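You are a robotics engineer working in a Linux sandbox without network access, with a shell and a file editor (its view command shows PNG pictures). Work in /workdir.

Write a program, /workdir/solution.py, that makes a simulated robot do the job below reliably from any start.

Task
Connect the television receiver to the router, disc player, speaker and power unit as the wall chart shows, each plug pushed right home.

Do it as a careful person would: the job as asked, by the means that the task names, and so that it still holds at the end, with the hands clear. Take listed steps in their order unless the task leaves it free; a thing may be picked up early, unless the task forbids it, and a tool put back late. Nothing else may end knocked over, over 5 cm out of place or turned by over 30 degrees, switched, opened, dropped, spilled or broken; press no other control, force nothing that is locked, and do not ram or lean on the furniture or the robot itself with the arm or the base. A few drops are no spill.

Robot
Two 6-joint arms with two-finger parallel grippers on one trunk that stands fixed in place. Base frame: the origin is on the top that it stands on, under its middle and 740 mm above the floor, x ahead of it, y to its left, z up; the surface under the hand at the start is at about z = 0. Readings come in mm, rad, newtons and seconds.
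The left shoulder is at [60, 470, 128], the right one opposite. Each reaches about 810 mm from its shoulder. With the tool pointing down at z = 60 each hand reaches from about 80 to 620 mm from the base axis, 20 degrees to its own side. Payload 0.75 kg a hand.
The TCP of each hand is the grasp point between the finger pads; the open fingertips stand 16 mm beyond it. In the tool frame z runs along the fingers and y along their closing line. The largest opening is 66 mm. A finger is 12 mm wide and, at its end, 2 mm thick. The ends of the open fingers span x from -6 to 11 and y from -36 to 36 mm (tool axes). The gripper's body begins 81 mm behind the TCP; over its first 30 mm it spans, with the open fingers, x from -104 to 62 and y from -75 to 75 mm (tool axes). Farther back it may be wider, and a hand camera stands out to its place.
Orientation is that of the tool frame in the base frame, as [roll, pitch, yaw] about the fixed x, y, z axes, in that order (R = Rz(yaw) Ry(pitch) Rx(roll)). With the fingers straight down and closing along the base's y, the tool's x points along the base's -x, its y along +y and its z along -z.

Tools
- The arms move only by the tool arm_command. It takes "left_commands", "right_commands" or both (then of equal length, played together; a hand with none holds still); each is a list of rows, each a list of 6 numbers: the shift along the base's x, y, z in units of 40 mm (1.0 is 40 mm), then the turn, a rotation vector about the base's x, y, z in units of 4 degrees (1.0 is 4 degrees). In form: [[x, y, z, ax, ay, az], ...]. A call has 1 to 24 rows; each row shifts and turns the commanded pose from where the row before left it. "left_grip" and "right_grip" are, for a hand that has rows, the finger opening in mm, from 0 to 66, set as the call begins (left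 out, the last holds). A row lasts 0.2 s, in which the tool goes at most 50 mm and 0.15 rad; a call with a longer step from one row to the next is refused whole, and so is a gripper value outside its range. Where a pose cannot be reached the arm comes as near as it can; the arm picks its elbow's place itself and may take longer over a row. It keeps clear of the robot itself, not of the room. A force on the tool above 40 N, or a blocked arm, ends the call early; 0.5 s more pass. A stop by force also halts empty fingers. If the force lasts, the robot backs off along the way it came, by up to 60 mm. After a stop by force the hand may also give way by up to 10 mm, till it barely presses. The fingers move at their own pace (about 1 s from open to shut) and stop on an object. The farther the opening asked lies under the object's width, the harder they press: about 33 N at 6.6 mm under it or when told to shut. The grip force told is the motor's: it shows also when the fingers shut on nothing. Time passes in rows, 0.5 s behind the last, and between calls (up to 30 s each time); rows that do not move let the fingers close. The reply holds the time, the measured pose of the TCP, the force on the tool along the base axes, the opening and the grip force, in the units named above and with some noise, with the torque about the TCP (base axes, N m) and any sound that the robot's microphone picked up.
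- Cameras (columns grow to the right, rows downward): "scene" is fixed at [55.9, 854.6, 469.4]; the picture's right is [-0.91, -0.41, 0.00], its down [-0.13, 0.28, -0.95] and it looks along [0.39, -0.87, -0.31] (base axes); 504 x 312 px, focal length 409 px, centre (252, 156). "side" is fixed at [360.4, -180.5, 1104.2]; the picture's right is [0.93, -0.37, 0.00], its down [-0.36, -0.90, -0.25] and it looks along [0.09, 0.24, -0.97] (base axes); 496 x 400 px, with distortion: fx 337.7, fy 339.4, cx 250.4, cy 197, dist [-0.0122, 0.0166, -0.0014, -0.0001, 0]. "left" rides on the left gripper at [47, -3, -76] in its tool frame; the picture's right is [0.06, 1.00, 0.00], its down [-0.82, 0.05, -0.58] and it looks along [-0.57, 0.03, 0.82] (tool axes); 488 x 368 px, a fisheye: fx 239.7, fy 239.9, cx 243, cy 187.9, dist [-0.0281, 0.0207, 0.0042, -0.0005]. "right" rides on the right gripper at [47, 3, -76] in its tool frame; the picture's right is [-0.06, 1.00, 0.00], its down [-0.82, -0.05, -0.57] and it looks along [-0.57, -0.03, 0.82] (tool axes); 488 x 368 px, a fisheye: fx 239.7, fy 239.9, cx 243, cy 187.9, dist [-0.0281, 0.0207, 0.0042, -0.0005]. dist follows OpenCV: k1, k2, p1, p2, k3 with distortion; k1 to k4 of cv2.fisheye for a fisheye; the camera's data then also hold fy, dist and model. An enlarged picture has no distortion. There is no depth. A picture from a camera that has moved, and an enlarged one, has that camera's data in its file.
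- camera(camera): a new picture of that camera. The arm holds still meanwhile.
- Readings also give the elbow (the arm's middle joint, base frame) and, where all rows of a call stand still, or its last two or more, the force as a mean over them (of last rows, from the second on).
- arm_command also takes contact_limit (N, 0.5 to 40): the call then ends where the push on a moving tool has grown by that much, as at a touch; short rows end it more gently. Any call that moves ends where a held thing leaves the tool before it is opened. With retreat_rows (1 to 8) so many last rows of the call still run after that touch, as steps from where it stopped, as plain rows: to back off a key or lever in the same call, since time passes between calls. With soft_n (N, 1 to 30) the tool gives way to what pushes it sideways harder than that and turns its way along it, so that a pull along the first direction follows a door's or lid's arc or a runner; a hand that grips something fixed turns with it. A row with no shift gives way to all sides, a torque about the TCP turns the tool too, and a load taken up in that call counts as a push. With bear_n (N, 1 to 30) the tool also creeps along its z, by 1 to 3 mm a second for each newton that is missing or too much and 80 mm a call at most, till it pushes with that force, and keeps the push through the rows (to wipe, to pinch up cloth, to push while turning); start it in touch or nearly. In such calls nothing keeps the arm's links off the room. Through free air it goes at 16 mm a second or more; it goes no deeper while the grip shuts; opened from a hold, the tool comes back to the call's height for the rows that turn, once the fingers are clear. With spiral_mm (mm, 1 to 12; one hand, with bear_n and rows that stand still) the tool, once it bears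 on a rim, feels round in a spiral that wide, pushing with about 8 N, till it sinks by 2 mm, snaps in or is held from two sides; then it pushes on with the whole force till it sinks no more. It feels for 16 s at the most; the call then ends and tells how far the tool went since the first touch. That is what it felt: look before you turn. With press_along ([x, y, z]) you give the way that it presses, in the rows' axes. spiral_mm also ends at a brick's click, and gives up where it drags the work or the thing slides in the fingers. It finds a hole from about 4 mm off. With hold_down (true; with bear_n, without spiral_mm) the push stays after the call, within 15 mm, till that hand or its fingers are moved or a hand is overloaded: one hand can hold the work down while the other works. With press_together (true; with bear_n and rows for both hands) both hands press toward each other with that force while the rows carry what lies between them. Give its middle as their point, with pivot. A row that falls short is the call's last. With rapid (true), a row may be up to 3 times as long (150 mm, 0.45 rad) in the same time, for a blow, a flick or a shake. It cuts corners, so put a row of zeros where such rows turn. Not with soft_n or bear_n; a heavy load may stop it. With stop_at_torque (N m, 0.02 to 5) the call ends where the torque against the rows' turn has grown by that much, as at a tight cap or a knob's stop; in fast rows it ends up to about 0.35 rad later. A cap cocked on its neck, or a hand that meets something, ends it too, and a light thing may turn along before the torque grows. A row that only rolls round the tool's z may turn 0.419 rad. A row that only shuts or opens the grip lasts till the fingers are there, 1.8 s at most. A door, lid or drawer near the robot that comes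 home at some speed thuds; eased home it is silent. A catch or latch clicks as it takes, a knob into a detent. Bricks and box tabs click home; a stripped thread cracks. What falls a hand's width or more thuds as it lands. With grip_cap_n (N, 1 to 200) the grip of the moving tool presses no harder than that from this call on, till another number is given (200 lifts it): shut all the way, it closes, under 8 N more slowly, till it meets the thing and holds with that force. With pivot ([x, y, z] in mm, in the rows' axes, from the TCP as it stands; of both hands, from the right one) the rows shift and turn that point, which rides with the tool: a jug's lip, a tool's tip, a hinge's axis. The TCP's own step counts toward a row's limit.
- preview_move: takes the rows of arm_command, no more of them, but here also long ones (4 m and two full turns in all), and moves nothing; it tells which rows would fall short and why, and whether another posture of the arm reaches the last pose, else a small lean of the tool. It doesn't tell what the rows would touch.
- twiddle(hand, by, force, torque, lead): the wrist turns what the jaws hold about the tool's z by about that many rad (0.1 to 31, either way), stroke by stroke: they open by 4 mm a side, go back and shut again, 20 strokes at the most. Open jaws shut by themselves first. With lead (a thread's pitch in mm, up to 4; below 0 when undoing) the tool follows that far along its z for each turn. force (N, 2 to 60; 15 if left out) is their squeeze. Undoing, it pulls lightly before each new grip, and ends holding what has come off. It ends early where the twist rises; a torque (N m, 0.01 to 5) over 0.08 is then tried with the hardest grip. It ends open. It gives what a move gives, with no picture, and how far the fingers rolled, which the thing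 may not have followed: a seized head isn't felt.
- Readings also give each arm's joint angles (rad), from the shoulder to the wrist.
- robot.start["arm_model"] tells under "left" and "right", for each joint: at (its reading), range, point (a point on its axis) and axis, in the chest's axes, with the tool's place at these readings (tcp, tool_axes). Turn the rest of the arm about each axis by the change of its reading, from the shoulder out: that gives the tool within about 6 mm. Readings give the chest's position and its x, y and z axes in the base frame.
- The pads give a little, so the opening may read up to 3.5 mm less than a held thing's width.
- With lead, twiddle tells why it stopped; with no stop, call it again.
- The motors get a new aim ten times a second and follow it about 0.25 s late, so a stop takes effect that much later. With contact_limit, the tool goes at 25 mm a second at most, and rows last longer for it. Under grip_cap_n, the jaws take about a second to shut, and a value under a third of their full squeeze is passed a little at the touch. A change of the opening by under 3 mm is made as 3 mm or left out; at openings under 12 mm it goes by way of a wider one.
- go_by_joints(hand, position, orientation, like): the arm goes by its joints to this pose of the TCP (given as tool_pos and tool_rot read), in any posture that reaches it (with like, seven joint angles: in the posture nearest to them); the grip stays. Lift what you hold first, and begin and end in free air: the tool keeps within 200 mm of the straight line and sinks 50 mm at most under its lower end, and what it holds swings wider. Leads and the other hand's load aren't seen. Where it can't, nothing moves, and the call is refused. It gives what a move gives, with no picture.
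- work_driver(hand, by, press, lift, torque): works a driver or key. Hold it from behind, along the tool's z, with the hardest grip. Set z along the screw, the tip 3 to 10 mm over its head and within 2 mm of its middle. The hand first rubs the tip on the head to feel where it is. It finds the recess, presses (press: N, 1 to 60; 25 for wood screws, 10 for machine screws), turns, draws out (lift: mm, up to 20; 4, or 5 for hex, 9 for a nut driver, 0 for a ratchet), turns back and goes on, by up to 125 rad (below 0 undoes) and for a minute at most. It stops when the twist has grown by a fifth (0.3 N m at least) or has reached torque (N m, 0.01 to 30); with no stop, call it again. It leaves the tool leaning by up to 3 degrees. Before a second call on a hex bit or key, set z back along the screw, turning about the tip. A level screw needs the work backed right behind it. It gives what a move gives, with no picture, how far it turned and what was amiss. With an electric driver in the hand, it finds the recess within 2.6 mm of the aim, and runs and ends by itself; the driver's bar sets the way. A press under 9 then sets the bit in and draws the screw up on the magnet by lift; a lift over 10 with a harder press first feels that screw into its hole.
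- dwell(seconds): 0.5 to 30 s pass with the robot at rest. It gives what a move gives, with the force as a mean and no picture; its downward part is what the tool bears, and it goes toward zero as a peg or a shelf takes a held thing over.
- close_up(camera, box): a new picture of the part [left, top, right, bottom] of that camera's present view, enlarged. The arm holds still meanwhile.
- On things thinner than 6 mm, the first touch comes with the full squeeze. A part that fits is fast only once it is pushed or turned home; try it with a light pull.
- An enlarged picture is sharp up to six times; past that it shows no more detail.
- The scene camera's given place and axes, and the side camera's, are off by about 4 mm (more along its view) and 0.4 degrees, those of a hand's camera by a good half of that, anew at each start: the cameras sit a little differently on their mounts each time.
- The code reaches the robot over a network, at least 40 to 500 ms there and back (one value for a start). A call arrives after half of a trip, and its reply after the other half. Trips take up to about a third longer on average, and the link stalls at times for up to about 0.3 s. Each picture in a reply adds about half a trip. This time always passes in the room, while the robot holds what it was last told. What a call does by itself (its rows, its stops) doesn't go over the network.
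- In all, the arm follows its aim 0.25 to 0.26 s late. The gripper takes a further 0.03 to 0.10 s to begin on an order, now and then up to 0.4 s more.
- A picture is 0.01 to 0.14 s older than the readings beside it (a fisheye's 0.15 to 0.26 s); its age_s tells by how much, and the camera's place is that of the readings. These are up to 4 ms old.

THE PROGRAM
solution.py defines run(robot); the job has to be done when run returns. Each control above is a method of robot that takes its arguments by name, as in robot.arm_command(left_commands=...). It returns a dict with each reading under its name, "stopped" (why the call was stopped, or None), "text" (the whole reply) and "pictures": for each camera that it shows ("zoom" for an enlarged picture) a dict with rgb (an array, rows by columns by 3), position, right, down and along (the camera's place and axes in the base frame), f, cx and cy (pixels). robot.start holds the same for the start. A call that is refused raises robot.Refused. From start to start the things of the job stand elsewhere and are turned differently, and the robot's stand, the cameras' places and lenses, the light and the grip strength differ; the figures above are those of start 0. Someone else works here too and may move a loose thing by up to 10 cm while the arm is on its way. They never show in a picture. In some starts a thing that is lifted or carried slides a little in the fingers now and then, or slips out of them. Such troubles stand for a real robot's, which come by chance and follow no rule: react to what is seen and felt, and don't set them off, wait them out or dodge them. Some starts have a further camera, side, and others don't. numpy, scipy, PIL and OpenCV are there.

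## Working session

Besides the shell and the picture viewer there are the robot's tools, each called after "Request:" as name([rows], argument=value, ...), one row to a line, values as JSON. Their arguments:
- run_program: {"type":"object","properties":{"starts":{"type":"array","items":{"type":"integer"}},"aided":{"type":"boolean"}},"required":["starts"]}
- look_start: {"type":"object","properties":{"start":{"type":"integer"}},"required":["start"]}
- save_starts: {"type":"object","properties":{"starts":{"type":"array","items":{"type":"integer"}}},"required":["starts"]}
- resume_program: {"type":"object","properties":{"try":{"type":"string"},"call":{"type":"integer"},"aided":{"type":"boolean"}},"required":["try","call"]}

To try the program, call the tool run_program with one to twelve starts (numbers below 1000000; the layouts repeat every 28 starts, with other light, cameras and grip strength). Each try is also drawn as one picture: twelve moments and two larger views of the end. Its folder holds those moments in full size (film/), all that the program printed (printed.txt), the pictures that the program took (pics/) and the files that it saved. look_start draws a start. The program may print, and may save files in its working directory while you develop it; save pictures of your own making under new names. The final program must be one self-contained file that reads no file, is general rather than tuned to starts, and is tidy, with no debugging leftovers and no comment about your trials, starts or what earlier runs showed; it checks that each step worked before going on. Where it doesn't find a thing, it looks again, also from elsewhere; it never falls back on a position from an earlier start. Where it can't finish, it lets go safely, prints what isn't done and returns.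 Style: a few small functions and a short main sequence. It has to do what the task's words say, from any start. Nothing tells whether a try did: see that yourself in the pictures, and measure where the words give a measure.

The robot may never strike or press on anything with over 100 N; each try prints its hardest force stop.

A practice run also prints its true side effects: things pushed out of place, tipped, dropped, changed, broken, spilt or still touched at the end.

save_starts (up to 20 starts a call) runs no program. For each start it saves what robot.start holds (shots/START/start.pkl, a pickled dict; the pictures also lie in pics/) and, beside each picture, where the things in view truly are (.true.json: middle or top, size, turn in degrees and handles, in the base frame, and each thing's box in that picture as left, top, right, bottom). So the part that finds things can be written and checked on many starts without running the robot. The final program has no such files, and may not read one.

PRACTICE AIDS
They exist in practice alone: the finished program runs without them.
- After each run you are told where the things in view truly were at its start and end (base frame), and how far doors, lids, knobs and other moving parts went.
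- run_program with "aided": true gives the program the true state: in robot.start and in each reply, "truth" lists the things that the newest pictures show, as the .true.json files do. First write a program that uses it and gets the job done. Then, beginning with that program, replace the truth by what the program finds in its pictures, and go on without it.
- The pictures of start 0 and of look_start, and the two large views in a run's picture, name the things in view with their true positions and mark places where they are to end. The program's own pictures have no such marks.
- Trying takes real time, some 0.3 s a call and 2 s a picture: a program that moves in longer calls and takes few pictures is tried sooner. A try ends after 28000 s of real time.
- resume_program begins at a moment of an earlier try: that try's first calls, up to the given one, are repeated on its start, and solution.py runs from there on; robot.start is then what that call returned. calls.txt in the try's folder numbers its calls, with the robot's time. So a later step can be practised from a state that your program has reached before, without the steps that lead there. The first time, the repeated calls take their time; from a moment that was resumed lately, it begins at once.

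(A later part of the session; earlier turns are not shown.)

```bash
cd /workdir; cat src/head.py src/a_geometry.py src/b_faces.py src/c_fit.py
```

```text
import base64
import itertools
import zlib

import cv2
import numpy as np
from numpy.linalg import inv, norm
from scipy.spatial.transform import Rotation


# ---------------------------------------------------------------- geometry

def frame(rot=np.eye(3), pos=(0, 0, 0)):
    pose = np.eye(4)
    pose[:3, :3], pose[:3, 3] = rot, pos
    return pose


def shift(x=0.0, y=0.0, z=0.0):
    return frame(pos=(x, y, z))


def turn(axis, degrees):
    return frame(Rotation.from_euler(axis, degrees, degrees=True).as_matrix())


def twist(step):
    """Pose made of a shift (mm) and a rotation vector (rad)."""
    return frame(cv2.Rodrigues(np.array(step[3:6], float))[0], step[:3])


def apply(pose, points):
    return np.asarray(points, float) @ pose[:3, :3].T + pose[:3, 3]


def gap(start, end):
    """Shift and rotation vector, in the outer axes, that lead from one pose to another."""
    spin = Rotation.from_matrix(end[:3, :3] @ start[:3, :3].T).as_rotvec()
    return np.r_[end[:3, 3] - start[:3, 3], spin]


def heading(pose):
    return np.degrees(np.arctan2(pose[1, 0], pose[0, 0]))


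class View:
    """A picture with its camera model; points are given in the camera's frame."""

    def __init__(self, picture):
        self.lens = picture
        self.rgb = cv2.GaussianBlur(picture["rgb"].astype(np.float32), (0, 0), 0.7)
        self.grey = self.rgb.mean(2)
        coarse = self.rgb[::6, ::6].reshape(-1, 3) + 1
        tones = coarse / coarse.mean(1, keepdims=True)
        plain = (np.ptp(tones, axis=1) < 0.45) & (coarse.mean(1) >= np.median(coarse.mean(1)))
        self.white = np.median(tones[plain], 0) if plain.any() else np.ones(3)
        axes = np.stack([picture["right"], picture["down"], picture["along"]], 1)
        self.pose = frame(Rotation.from_matrix(axes).as_matrix(), picture["position"])

    def project(self, points):
        lens = self.lens
        x, y, z = np.moveaxis(points, -1, 0)
        if lens.get("model") == "fisheye":
            radius = np.hypot(x, y) + 1e-9
            angle = np.arctan2(radius, z)
            scale = angle * np.polyval([*lens["dist"][::-1], 1], angle ** 2) / radius
        else:
            scale = 1 / np.maximum(z, 1.0)
        return np.stack([lens["cx"] - 0.5 + lens["f"] * x * scale,
                         lens["cy"] - 0.5 + lens.get("fy", lens["f"]) * y * scale], -1)

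    def sample(self, image, points):
        """The image's values where a 2-d array of points shows; NaN outside the picture."""
        pixels = np.clip(self.project(points), -9, 9999).astype(np.float32)
        return cv2.remap(image, pixels, None, cv2.INTER_LINEAR, borderValue=(np.nan,) * 3)

# ---------------------------------------------------------------- the fronts of the devices

# A front's frame: origin at the middle of its lower edge, x into the device, y left, z up.
# Each device: width, height, grey levels (case, print, rim, vents), sockets (label, kind, y, z).
DEVICES = {
    "receiver": (280, 90, (0.27, 0.9, 0.88, 0.23), [
        ("NETWORK", "network", 112.5, 44), ("VIDEO OUT", "video", 67.5, 44),
        ("VIDEO IN", "video", 22.5, 44), ("AUDIO OUT", "audio", -22.5, 44),
        ("PHONES", "audio", -67.5, 44), ("POWER", "power", -112.5, 44)]),
    "disc player": (160, 85, (0.65, 0.28, 0.88, 0.25), [
        ("AUDIO OUT", "audio", 40, 44), ("VIDEO OUT", "video", -40, 44)]),
    "speaker": (88, 170, (0.32, 0.95, 0.95, 0.26), [("AUDIO IN", "audio", 0, 44)]),
    "router": (62, 160, (0.9, 0.3, 0.6, 0.27), [
        ("NETWORK", "network", 0, 44), ("LINE IN", "network", 0, 99)]),
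    "power unit": (66, 90, (0.4, 0.85, 0.88, 0.25), [("POWER", "power", 0, 44)]),
}
SOCKET_SHAPES = {"network": ((21, 18), (13, 9)), "video": ((23, 14), (15.4, 5.8)),
                 "audio": (7, 2.3), "power": (7, 3.3)}       # rim and hole: size, or radius
WORDS = ("NETWORK", "VIDEO", "AUDIO", "OUT", "IN", "PHONES", "POWER", "LINE")
LETTERING = """
eNrtWD2u4zYQJlfAMkVgpkyxsHKMLQLzKjnCK1UYphbpcyYGKXIN3iAE0qggxMw3pGjZpvTW2W02eSw+WCbnlzNDDoVojD5F
wHwDjiY0QAUCGbHQAsyIGU/QTXVmfmQAaEt7XHc8HoT48BQcAOIAju/X7D9swXFLeJ+mHbJ7BjC8h2k6kXc6uC5/y7k4QnQA
M2M2gH0lgzv7IMp/CrPCVgpRuYCfzJviCndmcLxzJfZDJg9WEyBiy0AmTlh8hOK6wM9CrYH/O8J/vK4fT7AoFlasuEgtmVs7
qOGmQwN4Qo8AMuYI+3sDTeMMILlqooXSv2/Hi25EZw5CVu0EuFT3JZro/iJB6g/SXn8iY7SIWHuB0UTyI4z+QWxI+9rjFwDy
RCSxuBQeFhbfJm8eYihBc41vyfMGoKYlzfqpECossbS4y34J+UtkJn4RxFnpGwrZRCQpEasW7A+7RcYwwdB9GABnIRkCbUkX
hEGFMc54MobCvYcjdEqwdK7O8DtabSoU+99Jrh6/BrwjxV/KTr48OsaXhFVQXMMENsYk2hHrephKVrLlEXB1Ce3fcA9rry0U
7Cs76pCZmuorFtlxVnDWvhPfzhiQsvCp5pTgyoOMXaK6xHhEmZwQ/0SQ3IBcX4A/eYKX8OJclW3OqFCYMvssiEWy8FaMTxxS
DA7gM3Di3DC4wrAFdQlTUAgs6ecruCzNss47mbeTtfGzM088Zt6ofQ4pjlhdQ0pySNm9kNqsB8VXrdPflTrGEXuXKSZQInGM
s353mTKV1LjLlHW6rDKFbfPmwbaSKdOiy9tYjQ4pw2eKgYcsfJUIJEK0i7Q35Np+VJ7uGcoJVaFzamzAdQkoiFaPdJqZke47
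KTNl9jn4TU59DzW21KNdVAgwBTIFBhVwI7BjvbVW6LbguoQpSCtwWfjNFVjawwF0x+IVQJ5vwaieYfU2/lcDSeIQmL4Bu/Fw
EJtk3G5wkknmYf1yw1T1Ep3vkoaPvLgsF3U5Vep/pdXbeGpYuNOW68cVnBhQDAaqsq/AGZ3XuR/Ldcik0pqWHnZ6Ra67l8tA
DaZ4EsyeMW0VxtKHqlUDmNALkCEWh/cZhfss6GyZRFcgUCO5ginDMntGDb2AzIzUQppy/cCxMxdBkm8u5tn94JPH1gafG7f8
IsDJxA0Me7vLGSaW5cY3+O35ZUcNL4aevDHo7hZkA7qNdQeCF3iNtLzV4DsyazzgKUKjPaWYIiA1IrnzEiH3Aj+f4HuG/gYm
Bv2JdkH/6sVF/0lkiuw4KXLREVeP77tr7/rEQOFBnQy34DMEUk8GyoXXQBcQME0gKjLwCw0Dni2Ebt1sjSjBen2tMPlWT2al
v8nKGU84UWgvEYl0Be8CgQzkFBk6VNQr8H95loEpJgT6jJe3NFqXOa8DOC59zk3g8B7yGx2XeplDnH4SsKb5py/Xvhz9HMIm
lCcqS7Mq9ykT1o55lUyiAn9mh3EPxg8SYKrzQ1JlakP+Ty6XclaDv2Ru992irmsfhq2dLhB6+LSXXwjHsikQGLYCzm2rgaS4
RtMeQIrGDms0Lj1diaNBvHBnOKMyRJq2Ea3MRLpoVDUaP/13Drhw4QeN6R5uOuuPuzB8JrSHKf3qGvg/+dveE6FBh9uizUXd
LU+2qtb8chC4pYSoeHsQ9PWIUGtH3Gm1P3poZVtaAc7KDbgVfCF0BB/XO/MNjX8ACvnj4g==
"""   # the words as printed on the devices: 40 x 10 mm each, one bit for each quarter millimetre


def word_picture(word):
    bits = np.unpackbits(np.frombuffer(zlib.decompress(base64.b64decode(LETTERING)), np.uint8))
    return bits.reshape(len(WORDS), 160, 40)[WORDS.index(word)].T.astype(np.float32)


class Front:
    """What the front of a device looks like: a drawing, and points on the drawing's edges."""
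    SCALE = 8       # pixels of the drawing to the millimetre

    def __init__(self, name):
        self.width, self.height, greys, self.sockets = DEVICES[name]
        self.drawing = self._draw(*greys)
        self.points, self.normals, self.contrast = self._edges()

    def _draw(self, case, ink, rim, vent):
        scale = self.SCALE
        image = np.full((self.height * scale, self.width * scale), case, np.float32)

        def paint(y, z, shape, grey):
            ys = self.width / 2 - (np.arange(image.shape[1]) + 0.5) / scale - y
            zs = self.height - (np.arange(image.shape[0]) + 0.5) / scale - z
            if np.isscalar(shape):
                image[np.hypot(ys[None], zs[:, None]) < shape] = grey
            else:
                image[np.ix_(abs(zs) < shape[1] / 2, abs(ys) < shape[0] / 2)] = grey

        for y in np.arange(self.width / 2 - 10, 10 - self.width / 2, -5):
            paint(y, 15.5, (2, 15), vent)
        for label, kind, y, z in self.sockets:
            paint(y, z, SOCKET_SHAPES[kind][0], rim)
            paint(y, z, SOCKET_SHAPES[kind][1], 0.25)
            words = label.split()
            for word, rise in zip(words, (22,) if len(words) == 1 else (28, 16)):
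                letters = cv2.resize(word_picture(word), (40 * scale, 10 * scale))
                top = round((self.height - z - rise - 5) * scale)
                left = round((self.width / 2 - y - 20) * scale)
                image[top:top + 10 * scale, left:left + 40 * scale] += (ink - case) * letters
        return image

    def _edges(self):
        smooth = cv2.GaussianBlur(self.drawing, (0, 0), 1.5)
        down, right = np.gradient(smooth)
        slope = np.hypot(down, right)
        ridge = cv2.Canny((right * 3e4).astype(np.int16), (down * 3e4).astype(np.int16),
                          150, 200, L2gradient=True)
        rows, cols = np.nonzero(ridge)
        cells = np.stack([rows, cols], 1) // round(1.25 * self.SCALE)
        rows, cols = (a[np.unique(cells, axis=0, return_index=True)[1]] for a in (rows, cols))
        way = np.stack([right[rows, cols], down[rows, cols]], 1) / slope[rows, cols, None]
        spots = np.stack([cols, rows], 1)[:, None] + way[:, None] * np.arange(-3, 4)[:, None]
        profile = cv2.remap(smooth, spots.astype(np.float32), None, cv2.INTER_LINEAR)
        offset, contrast = steepest(profile)
        u, v = (np.stack([cols, rows], 1) + way * offset[:, None] + 0.5).T / self.SCALE
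        good = np.isfinite(u)
        points = np.stack([0 * u, self.width / 2 - u, self.height - v], 1)
        normals = np.stack([0 * u, -way[:, 0], -way[:, 1]], 1)
        return points[good], normals[good], 4 * contrast[good]


def steepest(profiles):
    """Where each row rises most, counted from its middle, and by how much; NaN if at an end."""
    rise = np.nan_to_num(profiles[:, 2:] - profiles[:, :-2]) / 2
    peak = rise.argmax(1)
    inner = np.clip(peak, 1, rise.shape[1] - 2)
    a, b, c = (rise[np.arange(len(rise)), inner + k] for k in (-1, 0, 1))
    offset = inner + 0.5 * (a - c) / np.minimum(a - 2 * b + c, -1e-9) - (rise.shape[1] - 1) / 2
    good = (peak == inner) & np.isfinite(profiles).all(1) & (b > 0)
    return np.where(good, offset, np.nan), b

# ---------------------------------------------------------------- fitting a model to pictures

BLEED = 0.12        # how far (mm) blur may move all of a picture's edges to their dark side


def edge_equations(view, image, pose, points, normals, tangents, reach):
    """Finds the model's edges in the image, which grows brighter along their normals.

    Gives their offsets (mm), how a twist of the model would change these, the offsets'
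    precision and the edges' contrast.
    """
    spots = apply(pose, points)
    ways = normals @ pose[:3, :3].T
    pixels_per_mm = norm(view.project(spots + 0.1 * ways) - view.project(spots), axis=1) * 10
    pitch = np.maximum(0.6 / pixels_per_mm, reach / 12)
    line = spots[:, None] + ways[:, None] * (pitch[:, None] * np.arange(-13, 14))[..., None]
    side = (tangents @ pose[:3, :3].T * (1.2 / pixels_per_mm)[:, None])[:, None]
    profiles = sum(view.sample(image, line + k * side) for k in (-1, 0, 1)) / 3
    within = abs(np.arange(-13, 14)) * pitch[:, None] <= reach + 2 * pitch[:, None]
    ends = np.clip(np.arange(27), within.argmax(1)[:, None], 26 - within.argmax(1)[:, None])
    steps, contrast = steepest(np.take_along_axis(profiles, ends, 1))
    offsets = steps * pitch
    offsets[abs(offsets) > reach] = np.nan
    across = np.cross(points - inv(pose)[:3, 3], tangents)
    across /= np.sum(across * normals, 1, keepdims=True)
    slopes = np.c_[across, np.cross(points, across)]
    return offsets, slopes, np.hypot(0.3 / pixels_per_mm, 0.04), contrast / pitch / pixels_per_mm


def fit(measure, guess, spread, reaches, start=None):
    """Moves a pose till its edges meet those measured, held to the guess by its covariance.

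    Gives the pose and the information (inverse covariance) that the edges carry.
    """
    pose = guess if start is None else start
    for reach in reaches:
        offsets, slopes, sigma, trust = measure(pose, reach)
        seen = np.isfinite(offsets) & (trust > 0)
        offsets, slopes, sigma, trust = offsets[seen], slopes[seen], sigma[seen], trust[seen]
        strayed = gap(np.eye(4), inv(guess) @ pose)
        step, bleed, blur = np.zeros(6), 0, reach - reaches[-1]
        for width in np.geomspace(reach, reach / 4, 5):
            miss = (offsets - bleed - slopes @ step) / np.maximum(width, 2 * sigma)
            weights = trust / (sigma ** 2 + blur ** 2) / (1 + miss ** 2) ** 2
            common = weights / (weights.sum() + BLEED ** -2)
            weighted = slopes.T * weights - np.outer(weights @ slopes, common)
            information = weighted @ slopes
            step = np.linalg.solve(information + inv(spread),
                                   weighted @ offsets - inv(spread) @ strayed)
            bleed = common @ (offsets - slopes @ step)
        pose = pose @ twist(step)
    return pose, information


def flatten(view, image, pose, left, right, top, bottom, scale):
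    """The picture as it would look printed on the plane x = 0 of a pose."""
    ys = left - (np.arange(round((left - right) * scale)) + 0.5) / scale
    zs = top - (np.arange(round((top - bottom) * scale)) + 0.5) / scale
    ys, zs = np.meshgrid(ys, zs)
    return view.sample(image, apply(pose, np.stack([0 * ys, ys, zs], -1)))


def edge_field(image, floor):
    """The direction of the image's edges, at full length where they are clear."""
    slope = np.nan_to_num(np.stack(np.gradient(cv2.GaussianBlur(image, (5, 5), 1.0)), -1))
    return (slope / np.hypot(norm(slope, axis=-1, keepdims=True), floor)).astype(np.float32)


def search_front(view, front, guess, spread):
    """Slides the front's drawing over the picture at all likely distances and turns, ever finer.

    Gives the best agreement (0 to 1) and the front's pose there.
    """
    doubt = 2.5 * np.sqrt(np.diag(spread))
    limits, reach, found = doubt[[0, 3, 5]], doubt[1:3] + 4, [(0, guess)]
    for scale in (0.5, 1, 2):
        model = edge_field(cv2.resize(front.drawing, None, None, *[scale / front.SCALE] * 2,
                                      cv2.INTER_AREA), 0.04)
        grey = cv2.GaussianBlur(view.grey, (0, 0), 0.4 * view.lens["f"] / norm(guess[:3, 3]) / scale)
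        side, rise = np.ceil(reach / 2) * 2

        def match(pose):
            flat = flatten(view, grey, pose, front.width / 2 + side, -front.width / 2 - side,
                           front.height + rise, -rise, scale)
            _, best, _, (u, v) = cv2.minMaxLoc(
                cv2.matchTemplate(edge_field(flat, 1.5), model, cv2.TM_CCORR))
            return best / norm(model, axis=-1).sum(), pose @ shift(0, side - u / scale, rise - v / scale)

        steps = np.array([4 * norm(guess[:3, 3]), 5, 12]) / max(front.width, front.height) / scale
        grids = [step * np.arange(-n, n + 1) for step, n in zip(steps, np.round(limits / steps))]
        found = sorted((match(pose @ twist([x, 0, 0, roll, 0, yaw])) for _, pose in found
                        for x, roll, yaw in itertools.product(*grids)),
                       key=lambda result: -result[0])[:3 if scale < 1 else 1]
        limits, reach = np.minimum(limits, 0.6 * steps), np.minimum(reach, 4 / scale + 4)
    return found[0]


def fit_front(view, front, guess, spread, start):
    """The front's pose in the camera's frame, its information, and how many edges agree."""
    tangents = np.cross([1, 0, 0], front.normals)

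    def measure(pose, reach):
        offsets, slopes, sigma, contrast = edge_equations(
            view, view.grey, pose, front.points, front.normals, tangents, reach)
        return offsets, slopes, sigma, 0.1 * np.clip(contrast / 3 - 0.25, 0, 1)

    pose, information = fit(measure, guess, spread, (2, 2, 1.5, 1, 1, 0.7), start)
    offsets, _, sigma, trust = measure(pose, 1.0)
    return pose, information, 10 * trust[abs(offsets) < 2 * sigma].sum()
```

```bash
cd /workdir; cat src/d_plugs.py src/e_room.py src/f_arm.py
```

```text
# ---------------------------------------------------------------- plugs

# A plug's frame: origin in the middle of its body's front, x along the metal tip, z up.
# Each lead: colour, body width and height, whether the body is round, length of the tip.
LEADS = {
    "network": ((1.0, 0.83, 0.16), 13.8, 12.8, False, 13),
    "video": ((0.3, 0.52, 1.0), 19.85, 11.85, False, 9),
    "audio": ((0.45, 1.0, 0.5), 12.4, 12.4, True, 14),
    "power": ((1.0, 0.22, 0.2), 13.2, 13.2, True, 10),
}
BODY, SLEEVE = 30, 10       # lengths of a plug's body and of the cone behind it
GRIP_BACK = 18              # how far behind the body's front the fingers hold it


class Lead:
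    """What the plugs of a lead look like."""

    def __init__(self, name, corner=1.8, sleeve=(3.8, 2.8)):
        self.name = name
        colour, self.width, self.height, self.round, self.tip = LEADS[name]
        self.colour = np.array(colour)
        self.parts = [self._body(corner), np.vstack([self._ring(-BODY, sleeve[0]),
                                                     self._ring(-BODY - SLEEVE, sleeve[1])])]

    @staticmethod
    def _ring(x, radius):
        angles = np.linspace(0, 2 * np.pi, 32, endpoint=False)
        return np.stack([x + 0 * angles, radius * np.cos(angles), radius * np.sin(angles)], 1)

    def _body(self, corner):
        arc = np.linspace(0, np.pi / 2, 5)
        if self.round:
            rear = [self._ring(corner * (1 - np.sin(a)) - BODY,
                               self.width / 2 - corner * (1 - np.cos(a))) for a in arc]
            return np.vstack([self._ring(0, self.width / 2), *rear])
        ball = np.array([(np.sin(a), np.cos(a) * np.cos(b), np.cos(a) * np.sin(b))
                         for a in arc for b in arc])
        octant = np.array([BODY, self.width, self.height]) / 2 + corner * (ball - 1)
        return np.vstack([octant * signs - [BODY / 2, 0, 0]
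                          for signs in itertools.product((-1, 1), repeat=3)])

    def tint(self, view):
        """How much of the lead's colour, and none of the table's, each pixel holds."""
        white = view.white
        hue = self.colour * white
        hue = hue - white * (hue @ white) / (white @ white)
        return view.rgb @ (hue / norm(hue)).astype(np.float32)

    def mask(self, view):
        """Which pixels have the lead's colour."""
        rgb = view.rgb / view.white.astype(np.float32)
        chroma = rgb - rgb.mean(2, keepdims=True)
        hue = self.colour - self.colour.mean()
        along = chroma @ hue / norm(hue)
        vivid = along / (rgb.mean(2) + 5) > 0.42 * norm(hue) / self.colour.mean()
        return (vivid & (along > 0.92 * norm(chroma, axis=2))).astype(np.float32)

    def silhouette(self, view, pose):
        """Which pixels a plug at this pose in the camera's frame covers."""
        image = np.zeros_like(view.grey)
        for part in self.parts:
            hull = cv2.convexHull(view.project(apply(pose, part)).astype(np.int32))
            cv2.polylines(cv2.fillConvexPoly(image, hull, 1), [hull], True, 1, 7)
        return image

    def _stencil(self, yaw):
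        """Weights for a map of the table: for where a plug shows, against where it doesn't."""
        across, along = np.meshgrid(np.arange(-40, 41), np.arange(-40, 41))
        x, y, _ = apply(turn("z", -yaw), np.stack([along, across, 0 * along], -1)).transpose(2, 0, 1)
        x, y, half = x - BODY / 2, abs(y), self.width / 2
        body = (abs(x + BODY / 2) < BODY / 2 - 1) & (y < half - 1)
        cable = (abs(x + BODY + 11) < 10) & (y < 2)
        flanks = (abs(x + BODY / 2) < BODY / 2 + 12) & (abs(y - half - 7) < 2)
        ahead = (abs(x - 9) < 4) & (y < half)
        neck = (abs(x + BODY + 14) < 7) & (abs(y - 8) < 2)
        return sum(weight * zone / zone.sum() for zone, weight in (
            (body, 0.8), (cable, 0.2), (flanks, -0.8), (ahead, -0.4), (neck, -0.4))).astype(np.float32)

    def spot(self, view, camera, area):
        """Rough poses of things like this lead's plugs in an area (x, y from and to) of the table."""
        xs, ys = np.meshgrid(np.arange(*area[:2]), np.arange(*area[2:]), indexing="ij")
        table = np.stack([xs, ys, 0 * xs + self.height / 2], -1)
        flat = np.nan_to_num(view.sample(self.mask(view), apply(inv(camera), table)))
        yaws = np.arange(-180, 180, 10)
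        scores = np.array([cv2.filter2D(flat, -1, self._stencil(yaw)) for yaw in yaws])
        best, poses = scores.max(0), []
        while best.max() > 0.5 and len(poses) < 4:
            cell = np.unravel_index(best.argmax(), best.shape)
            yaw = yaws[scores[:, cell[0], cell[1]].argmax()]
            poses.append(shift(*table[cell]) @ turn("z", yaw) @ shift(BODY / 2))
            DEBUG("   spot", self.name, round(float(best.max()), 2), table[cell][:2], yaw)
            for behind in (-BODY / 2, -BODY - SLEEVE):
                best[norm(table - apply(poses[-1], [behind, 0, 0]), axis=2) < 22] = 0
        return poses

    def outline(self, pose):
        """Points on the outline that the camera sees, with inward normals and tangents."""
        eye = inv(pose)[:3, 3]
        found = []
        for part in self.parts:
            seen = apply(pose, part)
            flat = seen[:, :2] / seen[:, 2:]
            hull = cv2.convexHull(flat.astype(np.float32), returnPoints=False).ravel()
            hull = np.r_[hull, hull[0]]
            along = np.r_[0, np.cumsum(norm(np.diff(flat[hull], axis=0), axis=1))]
            marks = np.arange(0, along[-1], 0.6 / pose[2, 3])
            side = np.searchsorted(along, marks, "right") - 1
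            points = np.stack([np.interp(marks, along, part[hull, k]) for k in range(3)], 1)
            normals = np.cross(part[hull[side + 1]] - eye, part[hull[side]] - eye)
            normals *= np.sign(np.sum(normals * (part.mean(0) - points), 1))[:, None]
            tangents = np.cross(normals, points - eye)
            found.append((points, normals / norm(normals, axis=1)[:, None],
                          tangents / norm(tangents, axis=1)[:, None]))
        return [np.concatenate(column) for column in zip(*found)]

    def fit(self, view, guess, spread, reaches=(4, 3, 2, 1.5, 1, 0.7, 0.5)):
        """The plug's pose in the camera's frame, and the share of its outline that agrees."""
        tint = self.tint(view)
        level = max(np.percentile(tint, 99), 8)
        unshaded = np.clip(tint, 0.15 * level, 0.45 * level)

        def measure(pose, reach):
            points, normals, tangents = self.outline(pose)
            offsets, slopes, sigma, _ = edge_equations(
                view, unshaded if reach > 1 else tint, pose, points, normals, tangents, reach)
            steps = np.nan_to_num(offsets)[:, None] + 8 * sigma[:, None] * [-1, 1]
            outside, inside = np.nan_to_num(view.sample(
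                tint, apply(pose, points[:, None] + normals[:, None] * steps[..., None]))).T
            clean = np.clip(2.5 * (inside - outside) / (abs(inside) + 3) - 1, 0, 1)
            return offsets, slopes, sigma, 0.2 * clean * (inside > 4)

        pose, information = fit(measure, guess, spread, reaches)
        offsets, _, sigma, trust = measure(pose, 0.8)
        return pose, np.mean((abs(offsets) < 0.2 + 2 * sigma) & (trust > 0.05))



def clutter(view):
    """Which pixels show a part of any lead."""
    return np.max([Lead(name).mask(view) for name in LEADS], 0)

# ---------------------------------------------------------------- where things stand

ROW = {"receiver": 0, "disc player": 233, "speaker": -197, "router": 360, "power unit": -290}
ARM_DOUBT = np.r_[np.radians([1.5, 1, 1, 3, 3, 3]), [0.001] * 6, [1.5] * 3, [0.003] * 3]
FIT_FLOOR = np.diag([0.3, 0.15, 0.15, 0.0015, 0.002, 0.002]) ** 2


class Room:
    """One Gaussian estimate of the devices' places and of the errors in the arms' readings.

    For each arm: its joints' offsets, their play, and the error of its camera's mount.
    For each device: x, y and yaw of its front.
    """

    def __init__(self):
        self.fronts = {name: Front(name) for name in ROW}
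        self.overviews = []     # the newest views of the table, each with the way into its frame
        self.slot = {"left": np.arange(18), "right": np.arange(18, 36)}
        self.slot.update({name: 36 + 3 * k + np.arange(3) for k, name in enumerate(ROW)})
        self.mean = np.r_[np.zeros(36), np.ravel([(480, y - 40, 0) for y in ROW.values()])]
        self.cov = np.diag(np.r_[ARM_DOUBT, ARM_DOUBT, [15, 15, 0.06] * len(ROW)] ** 2)
        self.cov[36:, 36:] += np.kron(np.ones((len(ROW),) * 2), np.diag([30, 60, 0]) ** 2)

    def offsets(self, side, state=None):
        errors = (self.mean if state is None else state)[self.slot[side]]
        return errors[:6] + errors[6:12]

    def front(self, name, state=None):
        x, y, yaw = (self.mean if state is None else state)[self.slot[name]]
        return twist([x, y, 0, 0, 0, yaw])

    def socket(self, name, label):
        """The pose of a socket's mouth, with x into it."""
        y, z = next((y, z) for text, _, y, z in DEVICES[name][3] if text == label)
        return self.front(name) @ shift(0, y, z)

    def clear(self, points, margin=4):
        """Whether all these points keep off the devices."""
        for name, front in self.fronts.items():
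            x, y, z = apply(inv(self.front(name)), points).T
            if (np.max([-x, abs(y) - front.width / 2, z - front.height], 0) < margin).any():
                return False
        return True

    def camera(self, arm, view, state=None):
        """The true pose of the camera that has just taken this view."""
        mount = twist((self.mean if state is None else state)[self.slot[arm.side][12:]])
        tool = arm.forward(arm.joints + self.offsets(arm.side, state))[0]
        return tool @ inv(arm.forward(arm.joints)[0]) @ view.pose @ mount

    def loosen(self, name, doubts):
        self.cov[self.slot[name], self.slot[name]] += np.square(doubts)

    def slide(self, name, distance):
        """Notes that a device has slid back under a push."""
        self.mean[self.slot[name][:2]] += distance * self.front(name)[:2, 0]
        self.loosen(name, [3, 3, 0.06])

    def forget_play(self, side, travelled):
        play, kept = self.slot[side][6:12], np.exp(-travelled / 150)
        self.mean[play] *= kept
        self.cov[play] *= kept
        self.cov[:, play] *= kept
        self.cov[play, play] += (1 - kept ** 2) * ARM_DOUBT[6:12] ** 2

    def _sight(self, arm, view, name, state):
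        """The front's pose in the camera's frame, and how it twists with the state."""
        def seen(x):
            return inv(self.camera(arm, view, x)) @ self.front(name, x)

        pose, slopes = seen(state), np.zeros((6, len(state)))
        for k in np.r_[self.slot[arm.side], self.slot[name]]:
            nudged = state + 1e-4 * (np.arange(len(state)) == k)
            slopes[:, k] = gap(np.eye(4), inv(pose) @ seen(nudged)) / 1e-4
        return pose, slopes

    def _update(self, arm, view, name, measured, information):
        """Takes a front's measured pose in, unless it is at odds with the estimate."""
        noise = inv(information + 1e-6 * np.eye(6)) + FIT_FLOOR
        state = self.mean
        for _ in range(3):
            pose, slopes = self._sight(arm, view, name, state)
            miss = gap(np.eye(4), inv(pose) @ measured) + slopes @ (state - self.mean)
            weight = inv(slopes @ self.cov @ slopes.T + noise)
            state = self.mean + self.cov @ slopes.T @ weight @ miss
        if miss @ weight @ miss > 35:
            DEBUG(f"SURPRISE {name} {miss @ weight @ miss:.0f}")
            return False
        self.cov = self.cov - self.cov @ slopes.T @ weight @ slopes @ self.cov
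        self.mean, self.cov = state, (self.cov + self.cov.T) / 2
        return True

    def observe(self, arm, view, name, slack=None):
        """Refines the estimate by what the view shows of a front; tells whether it was seen.

        With a slack (mm) the front is searched for, also that far from where it should be.
        """
        front = self.fronts[name]
        guess, slopes = self._sight(arm, view, name, self.mean)
        spread, score, start = slopes @ self.cov @ slopes.T + FIT_FLOOR, 1, guess
        if slack is not None:
            doubts = np.array([0.4, 0.4, 0, 0, 0, 0.002]) * slack
            spread = spread + np.diag(doubts ** 2)
            score, start = search_front(view, front, guess, spread)
            score /= max(np.isfinite(view.sample(view.grey, apply(start, front.points)[None])).mean(), 0.3)
        pose, information, support = fit_front(view, front, guess, 4 * spread, start)
        DEBUG(f"   obs {arm.side} {name} score {score:.2f} support {support:.0f}", SHOW(inv(guess) @ pose)); LOG("front", name, view, pose, guess, spread)
        if score < 0.33 or support < 80:
            return False
        if self._update(arm, view, name, pose, information):
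            return True
        if slack:
            self.loosen(name, doubts[[0, 1, 5]])
            return self._update(arm, view, name, pose, information)
        return False

# ---------------------------------------------------------------- an arm

JOINTS = [0, 1, 3, 4, 5, 6]
TRAIL = np.array([3, 13, 6.5, 6, 5, 6]) / 1000     # how far friction keeps a joint off its aim
STIFFNESS = np.array([68, 245, 275, 85, 110, 15]) * 1000      # of the joints (N mm / rad)
STRAIN = 70                                        # the aim may lie this far (mm) beyond the tool
LEVER = np.array([1, 1, 1, 200, 200, 200])         # weighs turns against shifts
DOWN = frame(np.diag([-1.0, 1.0, -1.0]))           # fingers down, camera on the robot's side


class Trouble(Exception):
    """A step has not worked."""


def tool_pose(x, y, z, yaw=0, lean=0):
    return shift(x, y, z) @ turn("z", yaw) @ turn("y", -lean) @ DOWN


class Arm:
    """Moves a hand to true poses, making up for its joints' offsets and friction."""

    def __init__(self, robot, side, room):
        self.robot, self.side, self.room = robot, side, room
        self.outward = 1 if side == "left" else -1
        start, model = robot.start, robot.start["arm_model"][side]
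        self.home, self.limits, self.pivots, axes = (
            np.array(model[key])[JOINTS] for key in ("at", "range", "point", "axis"))
        self.axes = axes / norm(axes, axis=1)[:, None]
        self.chest, self.tool = (
            frame(Rotation.from_matrix(np.transpose(axes)).as_matrix(), place) for axes, place in (
                (start["chest axes"], start["chest position"]), (model["tool_axes"], model["tcp"])))
        self._read(start)
        self.aim, self.sag = self.joints, np.zeros(6)
        self.wide = View(start["pictures"][side])
        self.mount = inv(self.forward(self.joints)[0]) @ self.wide.pose

    def forward(self, joints):
        """The tool's pose at these joint angles, and how it moves with each of them."""
        pose, axes, pivots = self.chest, [], []
        for axis, pivot, angle in zip(self.axes, self.pivots, joints - self.home):
            axes.append(pose[:3, :3] @ axis)
            pivots.append(apply(pose, pivot))
            rot = cv2.Rodrigues(axis * angle)[0]
            pose = pose @ frame(rot, pivot - rot @ pivot)
        pose = pose @ self.tool
        return pose, np.vstack([np.cross(axes, pose[:3, 3] - np.array(pivots)).T, np.transpose(axes)])

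    def solve(self, pose, joints, rounds=4):
        for _ in range(rounds):
            now, slopes = self.forward(joints)
            slopes = slopes * LEVER[:, None]
            joints = joints + np.linalg.solve(slopes.T @ slopes + 30 * np.eye(6),
                                              slopes.T @ (gap(now, pose) * LEVER))
        return joints

    def _read(self, reply):
        self.reply = reply
        self.opening = reply[self.side + "_opening"]
        read = frame(Rotation.from_euler("xyz", reply[self.side + "_tool_rot"]).as_matrix(),
                     reply[self.side + "_tool_pos"])
        self.joints = self.solve(read, np.array(reply[self.side + "_joint angles"])[JOINTS], 2)

    @property
    def true_joints(self):
        return self.joints + self.room.offsets(self.side)

    @property
    def pose(self):
        return self.forward(self.true_joints)[0]

    def route(self, targets, step=25, spare=2, joints=None):
        """True joint angles along straight ways through poses; None if the arm can't follow.

        The joints keep some degrees to spare, from their ends and from a straight wrist.
        """
        joints, path = self.true_joints if joints is None else joints, []
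        for target in targets:
            start = self.forward(joints)[0]
            way = gap(start, target)
            count = int(norm(way * [1, 1, 1, 300, 300, 300]) / step) + 1
            for part in np.arange(1, count + 1) / count:
                pose = shift(*start[:3, 3]) @ twist(way * part) @ frame(start[:3, :3])
                joints = self.solve(pose, joints)
                read = joints - self.room.offsets(self.side)
                slack = np.r_[read - self.limits[:, 0], self.limits[:, 1] - read, read[4], joints[4]]
                if norm(gap(self.forward(joints)[0], pose) * LEVER) > 2 or slack.min() < np.radians(spare):
                    return None
                path.append(joints)

    def play(self, aims, grip=None):
        """Sends joint aims as rows of the tool's pose."""
        options = {} if grip is None else {self.side + "_grip": grip}
        poses = [self.forward(aim)[0] for aim in [self.aim, *aims]]
        rows = []
        for step in map(gap, poses, poses[1:]):
            parts = int(max(norm(step[:3]) / 45, norm(step[3:]) / 0.13)) + 1
            rows += [list(step / parts / np.repeat([40, np.radians(4)], 3))] * parts
        before = self.pose
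        for first in range(0, len(rows), 24):
            options[self.side + "_commands"] = rows[first:first + 24]
            self._read(self.robot.arm_command(**options))
            stopped = self.reply["stopped"]
            if stopped or "out of reach" in self.reply["text"]:
                self.aim = self.joints + (0 if stopped else self.sag)
                raise Trouble(f"the {self.side} arm {stopped or 'fell short'}")
        self.aim = aims[-1]
        self.room.forget_play(self.side, norm(gap(before, self.pose) * LEVER))

    def travel(self, target, grip=None):
        """Goes up from among the leads and over to a pose, by its joints if no straight way is open."""
        rise = 130 - self.pose[2, 3]
        up = [shift(-20, 0, rise) @ self.pose] if rise > 10 else []
        if self.route([*up, target]) is None:
            path = self.route([target], joints=self.home)
            if path is None:
                raise Trouble(f"the {self.side} arm can't reach {target[:3, 3].round()}")
            if up and self.route(up) is not None:
                self.move(*up)
            aim, up = path[-1] - self.room.offsets(self.side), []
            pose = self.forward(aim)[0]
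            DEBUG("by joints")
            self._read(self.robot.go_by_joints(
                hand=self.side, position=list(pose[:3, 3]), like=list(np.insert(aim, 2, 0)),
                orientation=list(Rotation.from_matrix(pose[:3, :3]).as_euler("xyz"))))
            self.aim = self.joints if self.reply["stopped"] else aim
            self.room.forget_play(self.side, np.inf)
        self.move(*up, target, grip=grip)

    def move(self, *targets, step=25, grip=None, free=True):
        """Goes straight through true poses, each joint's aim as far ahead as it will trail."""
        path = self.route(targets, step)
        if path is None:
            raise Trouble(f"the {self.side} arm can't reach {targets[-1][:3, 3].round()}")
        aims, last, earlier = [], self.true_joints, self.joints
        lead = self.aim - self.joints - self.sag
        for joints in path:
            lead = np.where(abs(joints - last) > 0.0007, TRAIL * np.sign(joints - last), lead)
            aims.append(joints - self.room.offsets(self.side) + self.sag + lead)
            last = joints
        self.play(aims + aims[-1:], grip)
        if free:
            lag = self.aim - self.joints
            moved = (abs(self.joints - earlier) > 0.0007) & (abs(lead) == TRAIL)
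            self.sag = np.where(moved, lag - lead, np.clip(self.sag, lag - 0.8 * TRAIL, lag + 0.8 * TRAIL))

    def creep(self, target, way, run_up=0, force=None):
        """Comes slowly to a pose along a direction; with a force, ready to push that hard."""
        joints = self.solve(target, self.true_joints)
        slopes = self.forward(joints)[1]
        rate = self.solve(shift(*way) @ target, joints) - joints
        ahead = (joints - self.true_joints) * (not run_up)
        sense = np.sign(np.where(abs(ahead) > 0.002, ahead, rate))
        strain = (force or 0) * (way @ slopes[:3]) / STIFFNESS
        lead = sense * TRAIL + strain * STRAIN / max(STRAIN, norm(slopes[:3] @ strain))
        aim = joints - self.room.offsets(self.side) + self.sag + lead
        start, aims = self.aim, []
        if run_up:
            start = aim - run_up * rate - sense * (2 * TRAIL + 0.004)
            aims = [start, start]
        self.play(aims + [start + part * (aim - start) for part in (0.4, 0.7, 0.9, 1, 1)])
        if force is None:
            self.sag = self.aim - self.joints - lead

    def relax(self):
        """Stops pushing."""
        self.play([self.joints + self.sag] * 2)

    def grip(self, opening):
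        self.play([self.aim] * 6, opening)

    def heard(self, sound):
        return any(line.startswith("heard") and sound in line for line in self.reply["text"].splitlines())

    def view(self, point=None, size=140):
        """The hand camera's picture, or the part of it round a point, enlarged."""
        if point is None:
            return View(self.robot.camera(camera=self.side)["pictures"][self.side])
        middle = self.wide.project(apply(inv(self.pose @ self.mount), point))
        middle = np.clip(middle, size / 2, np.array(self.wide.grey.shape[::-1]) - size / 2)
        box = [int(edge) for edge in np.r_[middle - size / 2, middle + size / 2]]
        return View(self.robot.close_up(camera=self.side, box=box)["pictures"]["zoom"])
```

```bash
cd /workdir; cat src/g_look.py src/h_plan.py
```

```text
# ---------------------------------------------------------------- looking

def park(arm):
    """Takes a hand up and aside, out of the other's way."""
    rest = tool_pose(270, 330 * arm.outward, 250)
    if norm(gap(arm.pose, rest)[:3]) > 30:
        arm.travel(rest)


def make_way(arms, arm):
    for other in arms:
        if other is not arm:
            park(other)


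def find_devices(arms):
    """Looks at the devices from several sides, which also shows the errors of the arms."""
    for arm, pair in zip(arms, (["disc player", "router"], ["speaker", "power unit"])):
        make_way(arms, arm)
        room, out, seen = arm.room, arm.outward, set()
        looks = [(["receiver"], (-190, 30, 200, 0, 42)), (pair, (-170, 50, 170, 0, 38)),
                 (["receiver"], (-130, 150, 140, -25, 25)), (pair, (-120, -10, 130, 22, 30)),
                 (["receiver"], (-170, 90, 160, 0, 45)), (pair, (-150, 110, 150, -10, 25))]
        for count, (names, (x, y, z, yaw, lean)) in enumerate(looks):
            if count >= 4 and seen.issuperset(names):
                continue
            arm.travel(shift(*room.front(names[0])[:3, 3]) @ tool_pose(x, out * y, z, out * yaw, lean))
            view = arm.view(apply(arm.pose, [0, 0, 46]), 260)
            seen.update(name for name in names if room.observe(arm, view, name, slack=0))
        if len(seen) < 3:
            raise Trouble(f"not found: {', '.join({'receiver', *pair} - seen)}")


def see_device(arm, socket, slack=None):
    """Corrects the place of a socket's device by a new picture; tells whether it was seen."""
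    view = arm.view(apply(arm.room.socket(*socket), [0, 0, -4]), 220)
    return arm.room.observe(arm, view, socket[0], slack)


def find_again(arms, socket):
    """Looks for a socket's device with an empty hand, farther and farther round its place."""
    room = arms[0].room
    for slack, (x, y, z, lean) in zip((10, 40, 110), ((-130, 0, 100, 35), (-170, 40, 130, 38), (-210, 0, 170, 38))):
        arm = arms[0 if room.socket(*socket)[1, 3] > 0 else 1]
        make_way(arms, arm)
        arm.travel(shift(*room.socket(*socket)[:3, 3]) @ tool_pose(x, y * arm.outward, z, 0, lean), grip=66)
        if room.observe(arm, arm.view(apply(arm.pose, [0, 0, 46]), 260), socket[0], slack):
            return
    raise Trouble(f"the {socket[0]} isn't seen")


def middle(plug):
    return apply(plug, [-BODY / 2, 0, 0])


def see_plug(arm, lead, view, guess, doubts):
    """The pose of a plug that the newest view shows near a guess, or None."""
    camera = arm.room.camera(arm, view)
    pose, share = lead.fit(view, inv(camera) @ guess, np.diag(doubts) ** 2)
    DEBUG(f"   plug share {share:.2f}", SHOW(inv(guess) @ camera @ pose), TRUE(lead, camera @ pose)); LOG("plug", lead.name, view, pose, inv(camera) @ guess)
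    return camera @ pose if share > 0.35 else None


def see_held(arm, lead, held, pitch_doubt=0.03):
    """The pose of the held plug in the tool's frame; it may have slid since it was last seen."""
    view = arm.view(middle(arm.pose @ held), 150)
    camera = inv(arm.pose) @ arm.room.camera(arm, view)
    guess = inv(camera) @ held
    spread = np.diag([1.5, 1.5, 0.8, 0.02, 0, 0.02]) ** 2
    pivoting = pitch_doubt * np.array([0, 0, -GRIP_BACK, 0, 1, 0])
    pose, share = lead.fit(view, guess, spread + np.outer(pivoting, pivoting))
    for x, z, pitch in itertools.product((0, -6, 6), (0, -5, 5), (0, -14, 14)):
        if share < 0.45:
            slid = guess @ shift(x - BODY / 2, 0, z) @ turn("y", pitch) @ shift(BODY / 2)
            other, rate = lead.fit(view, slid, np.diag([4, 0.5, 4, 0.02, 0.15, 0.02]) ** 2)
            if rate > share + 0.05:
                pose, share = other, rate
    DEBUG(f"   held share {share:.2f}", SHOW(inv(guess) @ pose), TRUE(lead, arm.pose @ camera @ pose)); LOG("held", lead.name, view, pose, guess)
    if share < 0.3:
        raise Trouble(f"the {lead.name} plug isn't seen in the hand")
    return camera @ pose


def stations(room, sockets):
    """Places (x, y, yaw) from which to look down at the table, the likeliest first."""
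    x, y = room.front("receiver")[:2, 3]
    centre = np.mean([room.socket(*socket)[1, 3] for socket in sockets])
    for back, sides, yaw in ((170, (240, 80, -80, -240), 0), (220, (320, 160, 10, -160, -320), 20)):
        for side in sorted(sides, key=lambda side: abs(y + side - centre)):
            yield x - back, y + side, yaw


def find_plugs(arms, lead, sockets, done):
    """The poses of a lead's loose plugs, from left to right."""
    room, found = arms[0].room, []
    x, y = room.front("receiver")[:2, 3]
    area = (110, round(x), round(y) - 520, round(room.front("router")[1, 3]) + 70)
    for x, y, yaw in stations(room, sockets):
        arm = arms[0 if y > 0 else 1]
        make_way(arms, arm)
        arm.travel(tool_pose(x, y, 250, -yaw * arm.outward), grip=66)
        view = arm.view()
        camera = room.camera(arm, view)
        eye = camera[:3, 3]
        room.overviews = [(view, inv(camera)), *room.overviews[:1]]; LOG("table", lead.name, view, camera)
        seated = [middle(room.socket(*socket)) for socket in done]
        known = [eye + (point - eye) * (eye[2] - 6) / (eye[2] - point[2]) for point in seated]
        for rough in lead.spot(view, camera, area):
            if all(norm(middle(rough) - place) > 14 for place in [*known, *map(middle, found)]):
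                plug = see_plug(arm, lead, arm.view(middle(rough), 80), rough, [4, 4, 1, 0.03, 0.03, 0.12])
                found += [] if plug is None else [plug]
        if len(found) + len(done) >= len(sockets):
            break
    if not found:
        raise Trouble(f"no loose {lead.name} plug is seen")
    return sorted(found[:len(sockets) - len(done)], key=lambda plug: -plug[1, 3])


def standing_out(arm, lead, socket):
    """How far (mm) a plug stands out of a socket below the hand; None if none is seen in it."""
    see_device(arm, socket, slack=20)
    mouth = arm.room.socket(*socket)
    view = arm.view(middle(mouth), 150)
    for out in (0, 5):
        plug = see_plug(arm, lead, view, mouth @ shift(-out), [4, 0.05, 0.05, 0.03, 0.05, 0.03])
        if plug is not None:
            return -(inv(mouth) @ plug)[0, 3]
    return None

# ---------------------------------------------------------------- planning

TIPS = np.array([(x, y, 16) for x in (-6, 6) for y in (-20, 20)], float)
GRIPPER = np.vstack([       # points on the fingers and the gripper's body, in the tool's frame
    *(TIPS * [1 + 4 * part, 1 + 2 * part, 1] - [0, 0, 97 * part] for part in np.linspace(0, 1, 8)),
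    list(itertools.product(np.linspace(-104, 62, 20), np.linspace(-75, 75, 7), (-81, -111)))])
HOVER = shift(-22, 0, -52)              # from a grasp to where the camera looks at it
SIGHT = np.array([-0.17, 0, 0.985])     # its line of sight from there, in the tool's frame


def grasp_pose(lead, plug, lean, flip=0):
    """The tool's pose round a plug's body, with the fingertips just above its underside."""
    sin, cos = np.sin(np.radians(lean)), np.cos(np.radians(lean))
    return (shift(*middle(plug)) @ turn("z", heading(plug) + flip)
            @ tool_pose(-1.5 - 10 * sin, 0, 16 * cos + 6 * abs(sin) + 1.2 - lead.height / 2, 0, lean))


def short_of(tool, distance):
    return tool @ shift(*-distance * SIGHT)


def lifted(room, tool, held):
    """The tool's pose that has a plug just taken above the others and clear of the devices."""
    plug = short_of(tool, 45) @ held
    limit = min(room.front(name)[0, 3] for name in DEVICES) - 55
    return shift(min(0, limit - plug[0, 3]), 0, 80 - plug[2, 3]) @ plug @ inv(held)


def at_socket(room, lead, socket, held, depth, aside=0, rise=0):
    """The tool's pose that puts the held plug's tip at a depth in a socket."""
    return room.socket(*socket) @ shift(depth - lead.tip, aside, rise) @ inv(held)


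def on_table(lead, held, place):
    """The tool's pose that lays the held plug down at a place (x, y), pointing at the devices."""
    tool = shift(*place) @ inv(held)
    lowest = apply(tool, np.vstack([TIPS, apply(held, np.vstack(lead.parts))]))[:, 2].min()
    return shift(z=1.5 - lowest) @ tool


def workable(arm, poses, spare=6):
    """Whether the arm can go through these poses with some degrees to spare, and off the devices."""
    path = arm.route(poses, 35, spare)
    return (path is not None and path[:, 2].max() < 2.8
            and all(arm.room.clear(apply(arm.forward(joints)[0], GRIPPER)) for joints in path))


def nearest_first(arms, y):
    return sorted(arms, key=lambda arm: -y * arm.outward)


def next_pair(room, plugs, sockets, wanted):
    """Which plug to take next, and to which socket, so that it doesn't pass over its fellow."""
    def distance(pair):
        return norm(gap(pair[0], room.socket(*pair[1]))[:2])

    if len(plugs) < 2:
        return min(itertools.product(plugs, wanted), key=distance)
    pairs = list(zip(plugs, sorted(sockets, key=lambda socket: -room.socket(*socket)[1, 3])))
    (left, left_socket), (right, right_socket) = pairs
    if len(wanted) < 2:
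        return pairs[right_socket in wanted]
    if room.socket(*right_socket)[1, 3] > left[1, 3] - 40:
        return pairs[0]
    if room.socket(*left_socket)[1, 3] < right[1, 3] + 40:
        return pairs[1]
    return min(pairs, key=distance)


def plan_insertion(arms, lead, plug, socket):
    """An arm and a lean with which the plug can be taken and pushed home, or None."""
    room = arms[0].room
    for spare, arm, lean in itertools.product(
            (11, 5), nearest_first(arms, room.socket(*socket)[1, 3]), (40, 34, 27, 20, 45)):
        tool = grasp_pose(lead, plug, lean)
        held = inv(tool) @ plug
        if workable(arm, [shift(z=60) @ tool @ HOVER, tool @ HOVER, tool, lifted(room, tool, held),
                          at_socket(room, lead, socket, held, -50, 0, 60),
                          at_socket(room, lead, socket, held, -22),
                          at_socket(room, lead, socket, held, lead.tip)], spare):
            return arm, lean
    return None


def spare_places(room, socket):
    """Places on the table from which a plug is easily brought to its socket, the best first."""
    x, y = room.socket(*socket)[:2, 3]
    x, y = min(x - 100, 370), np.clip(y, -230, 230)
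    return [(x - back, y + aside) for back in (0, 35, 70) for aside in (0, 25, -25, 50, -50, 75, -75)]


def plan_relay(arms, lead, plug, socket):
    """An arm, a lean and a flip with which the plug can be laid in a better place."""
    room = arms[0].room
    for arm, lean, flip in itertools.product(
            nearest_first(arms, plug[1, 3]), (20, 0, 35, -15, 45), (0, 180)):
        tool = grasp_pose(lead, plug, lean, flip)
        held = inv(tool) @ plug
        if workable(arm, [shift(z=60) @ tool @ HOVER, tool @ HOVER, tool, lifted(room, tool, held),
                          on_table(lead, held, spare_places(room, socket)[0])]):
            return arm, lean, flip
    raise Trouble(f"there is no way to grip the {lead.name} plug")
```

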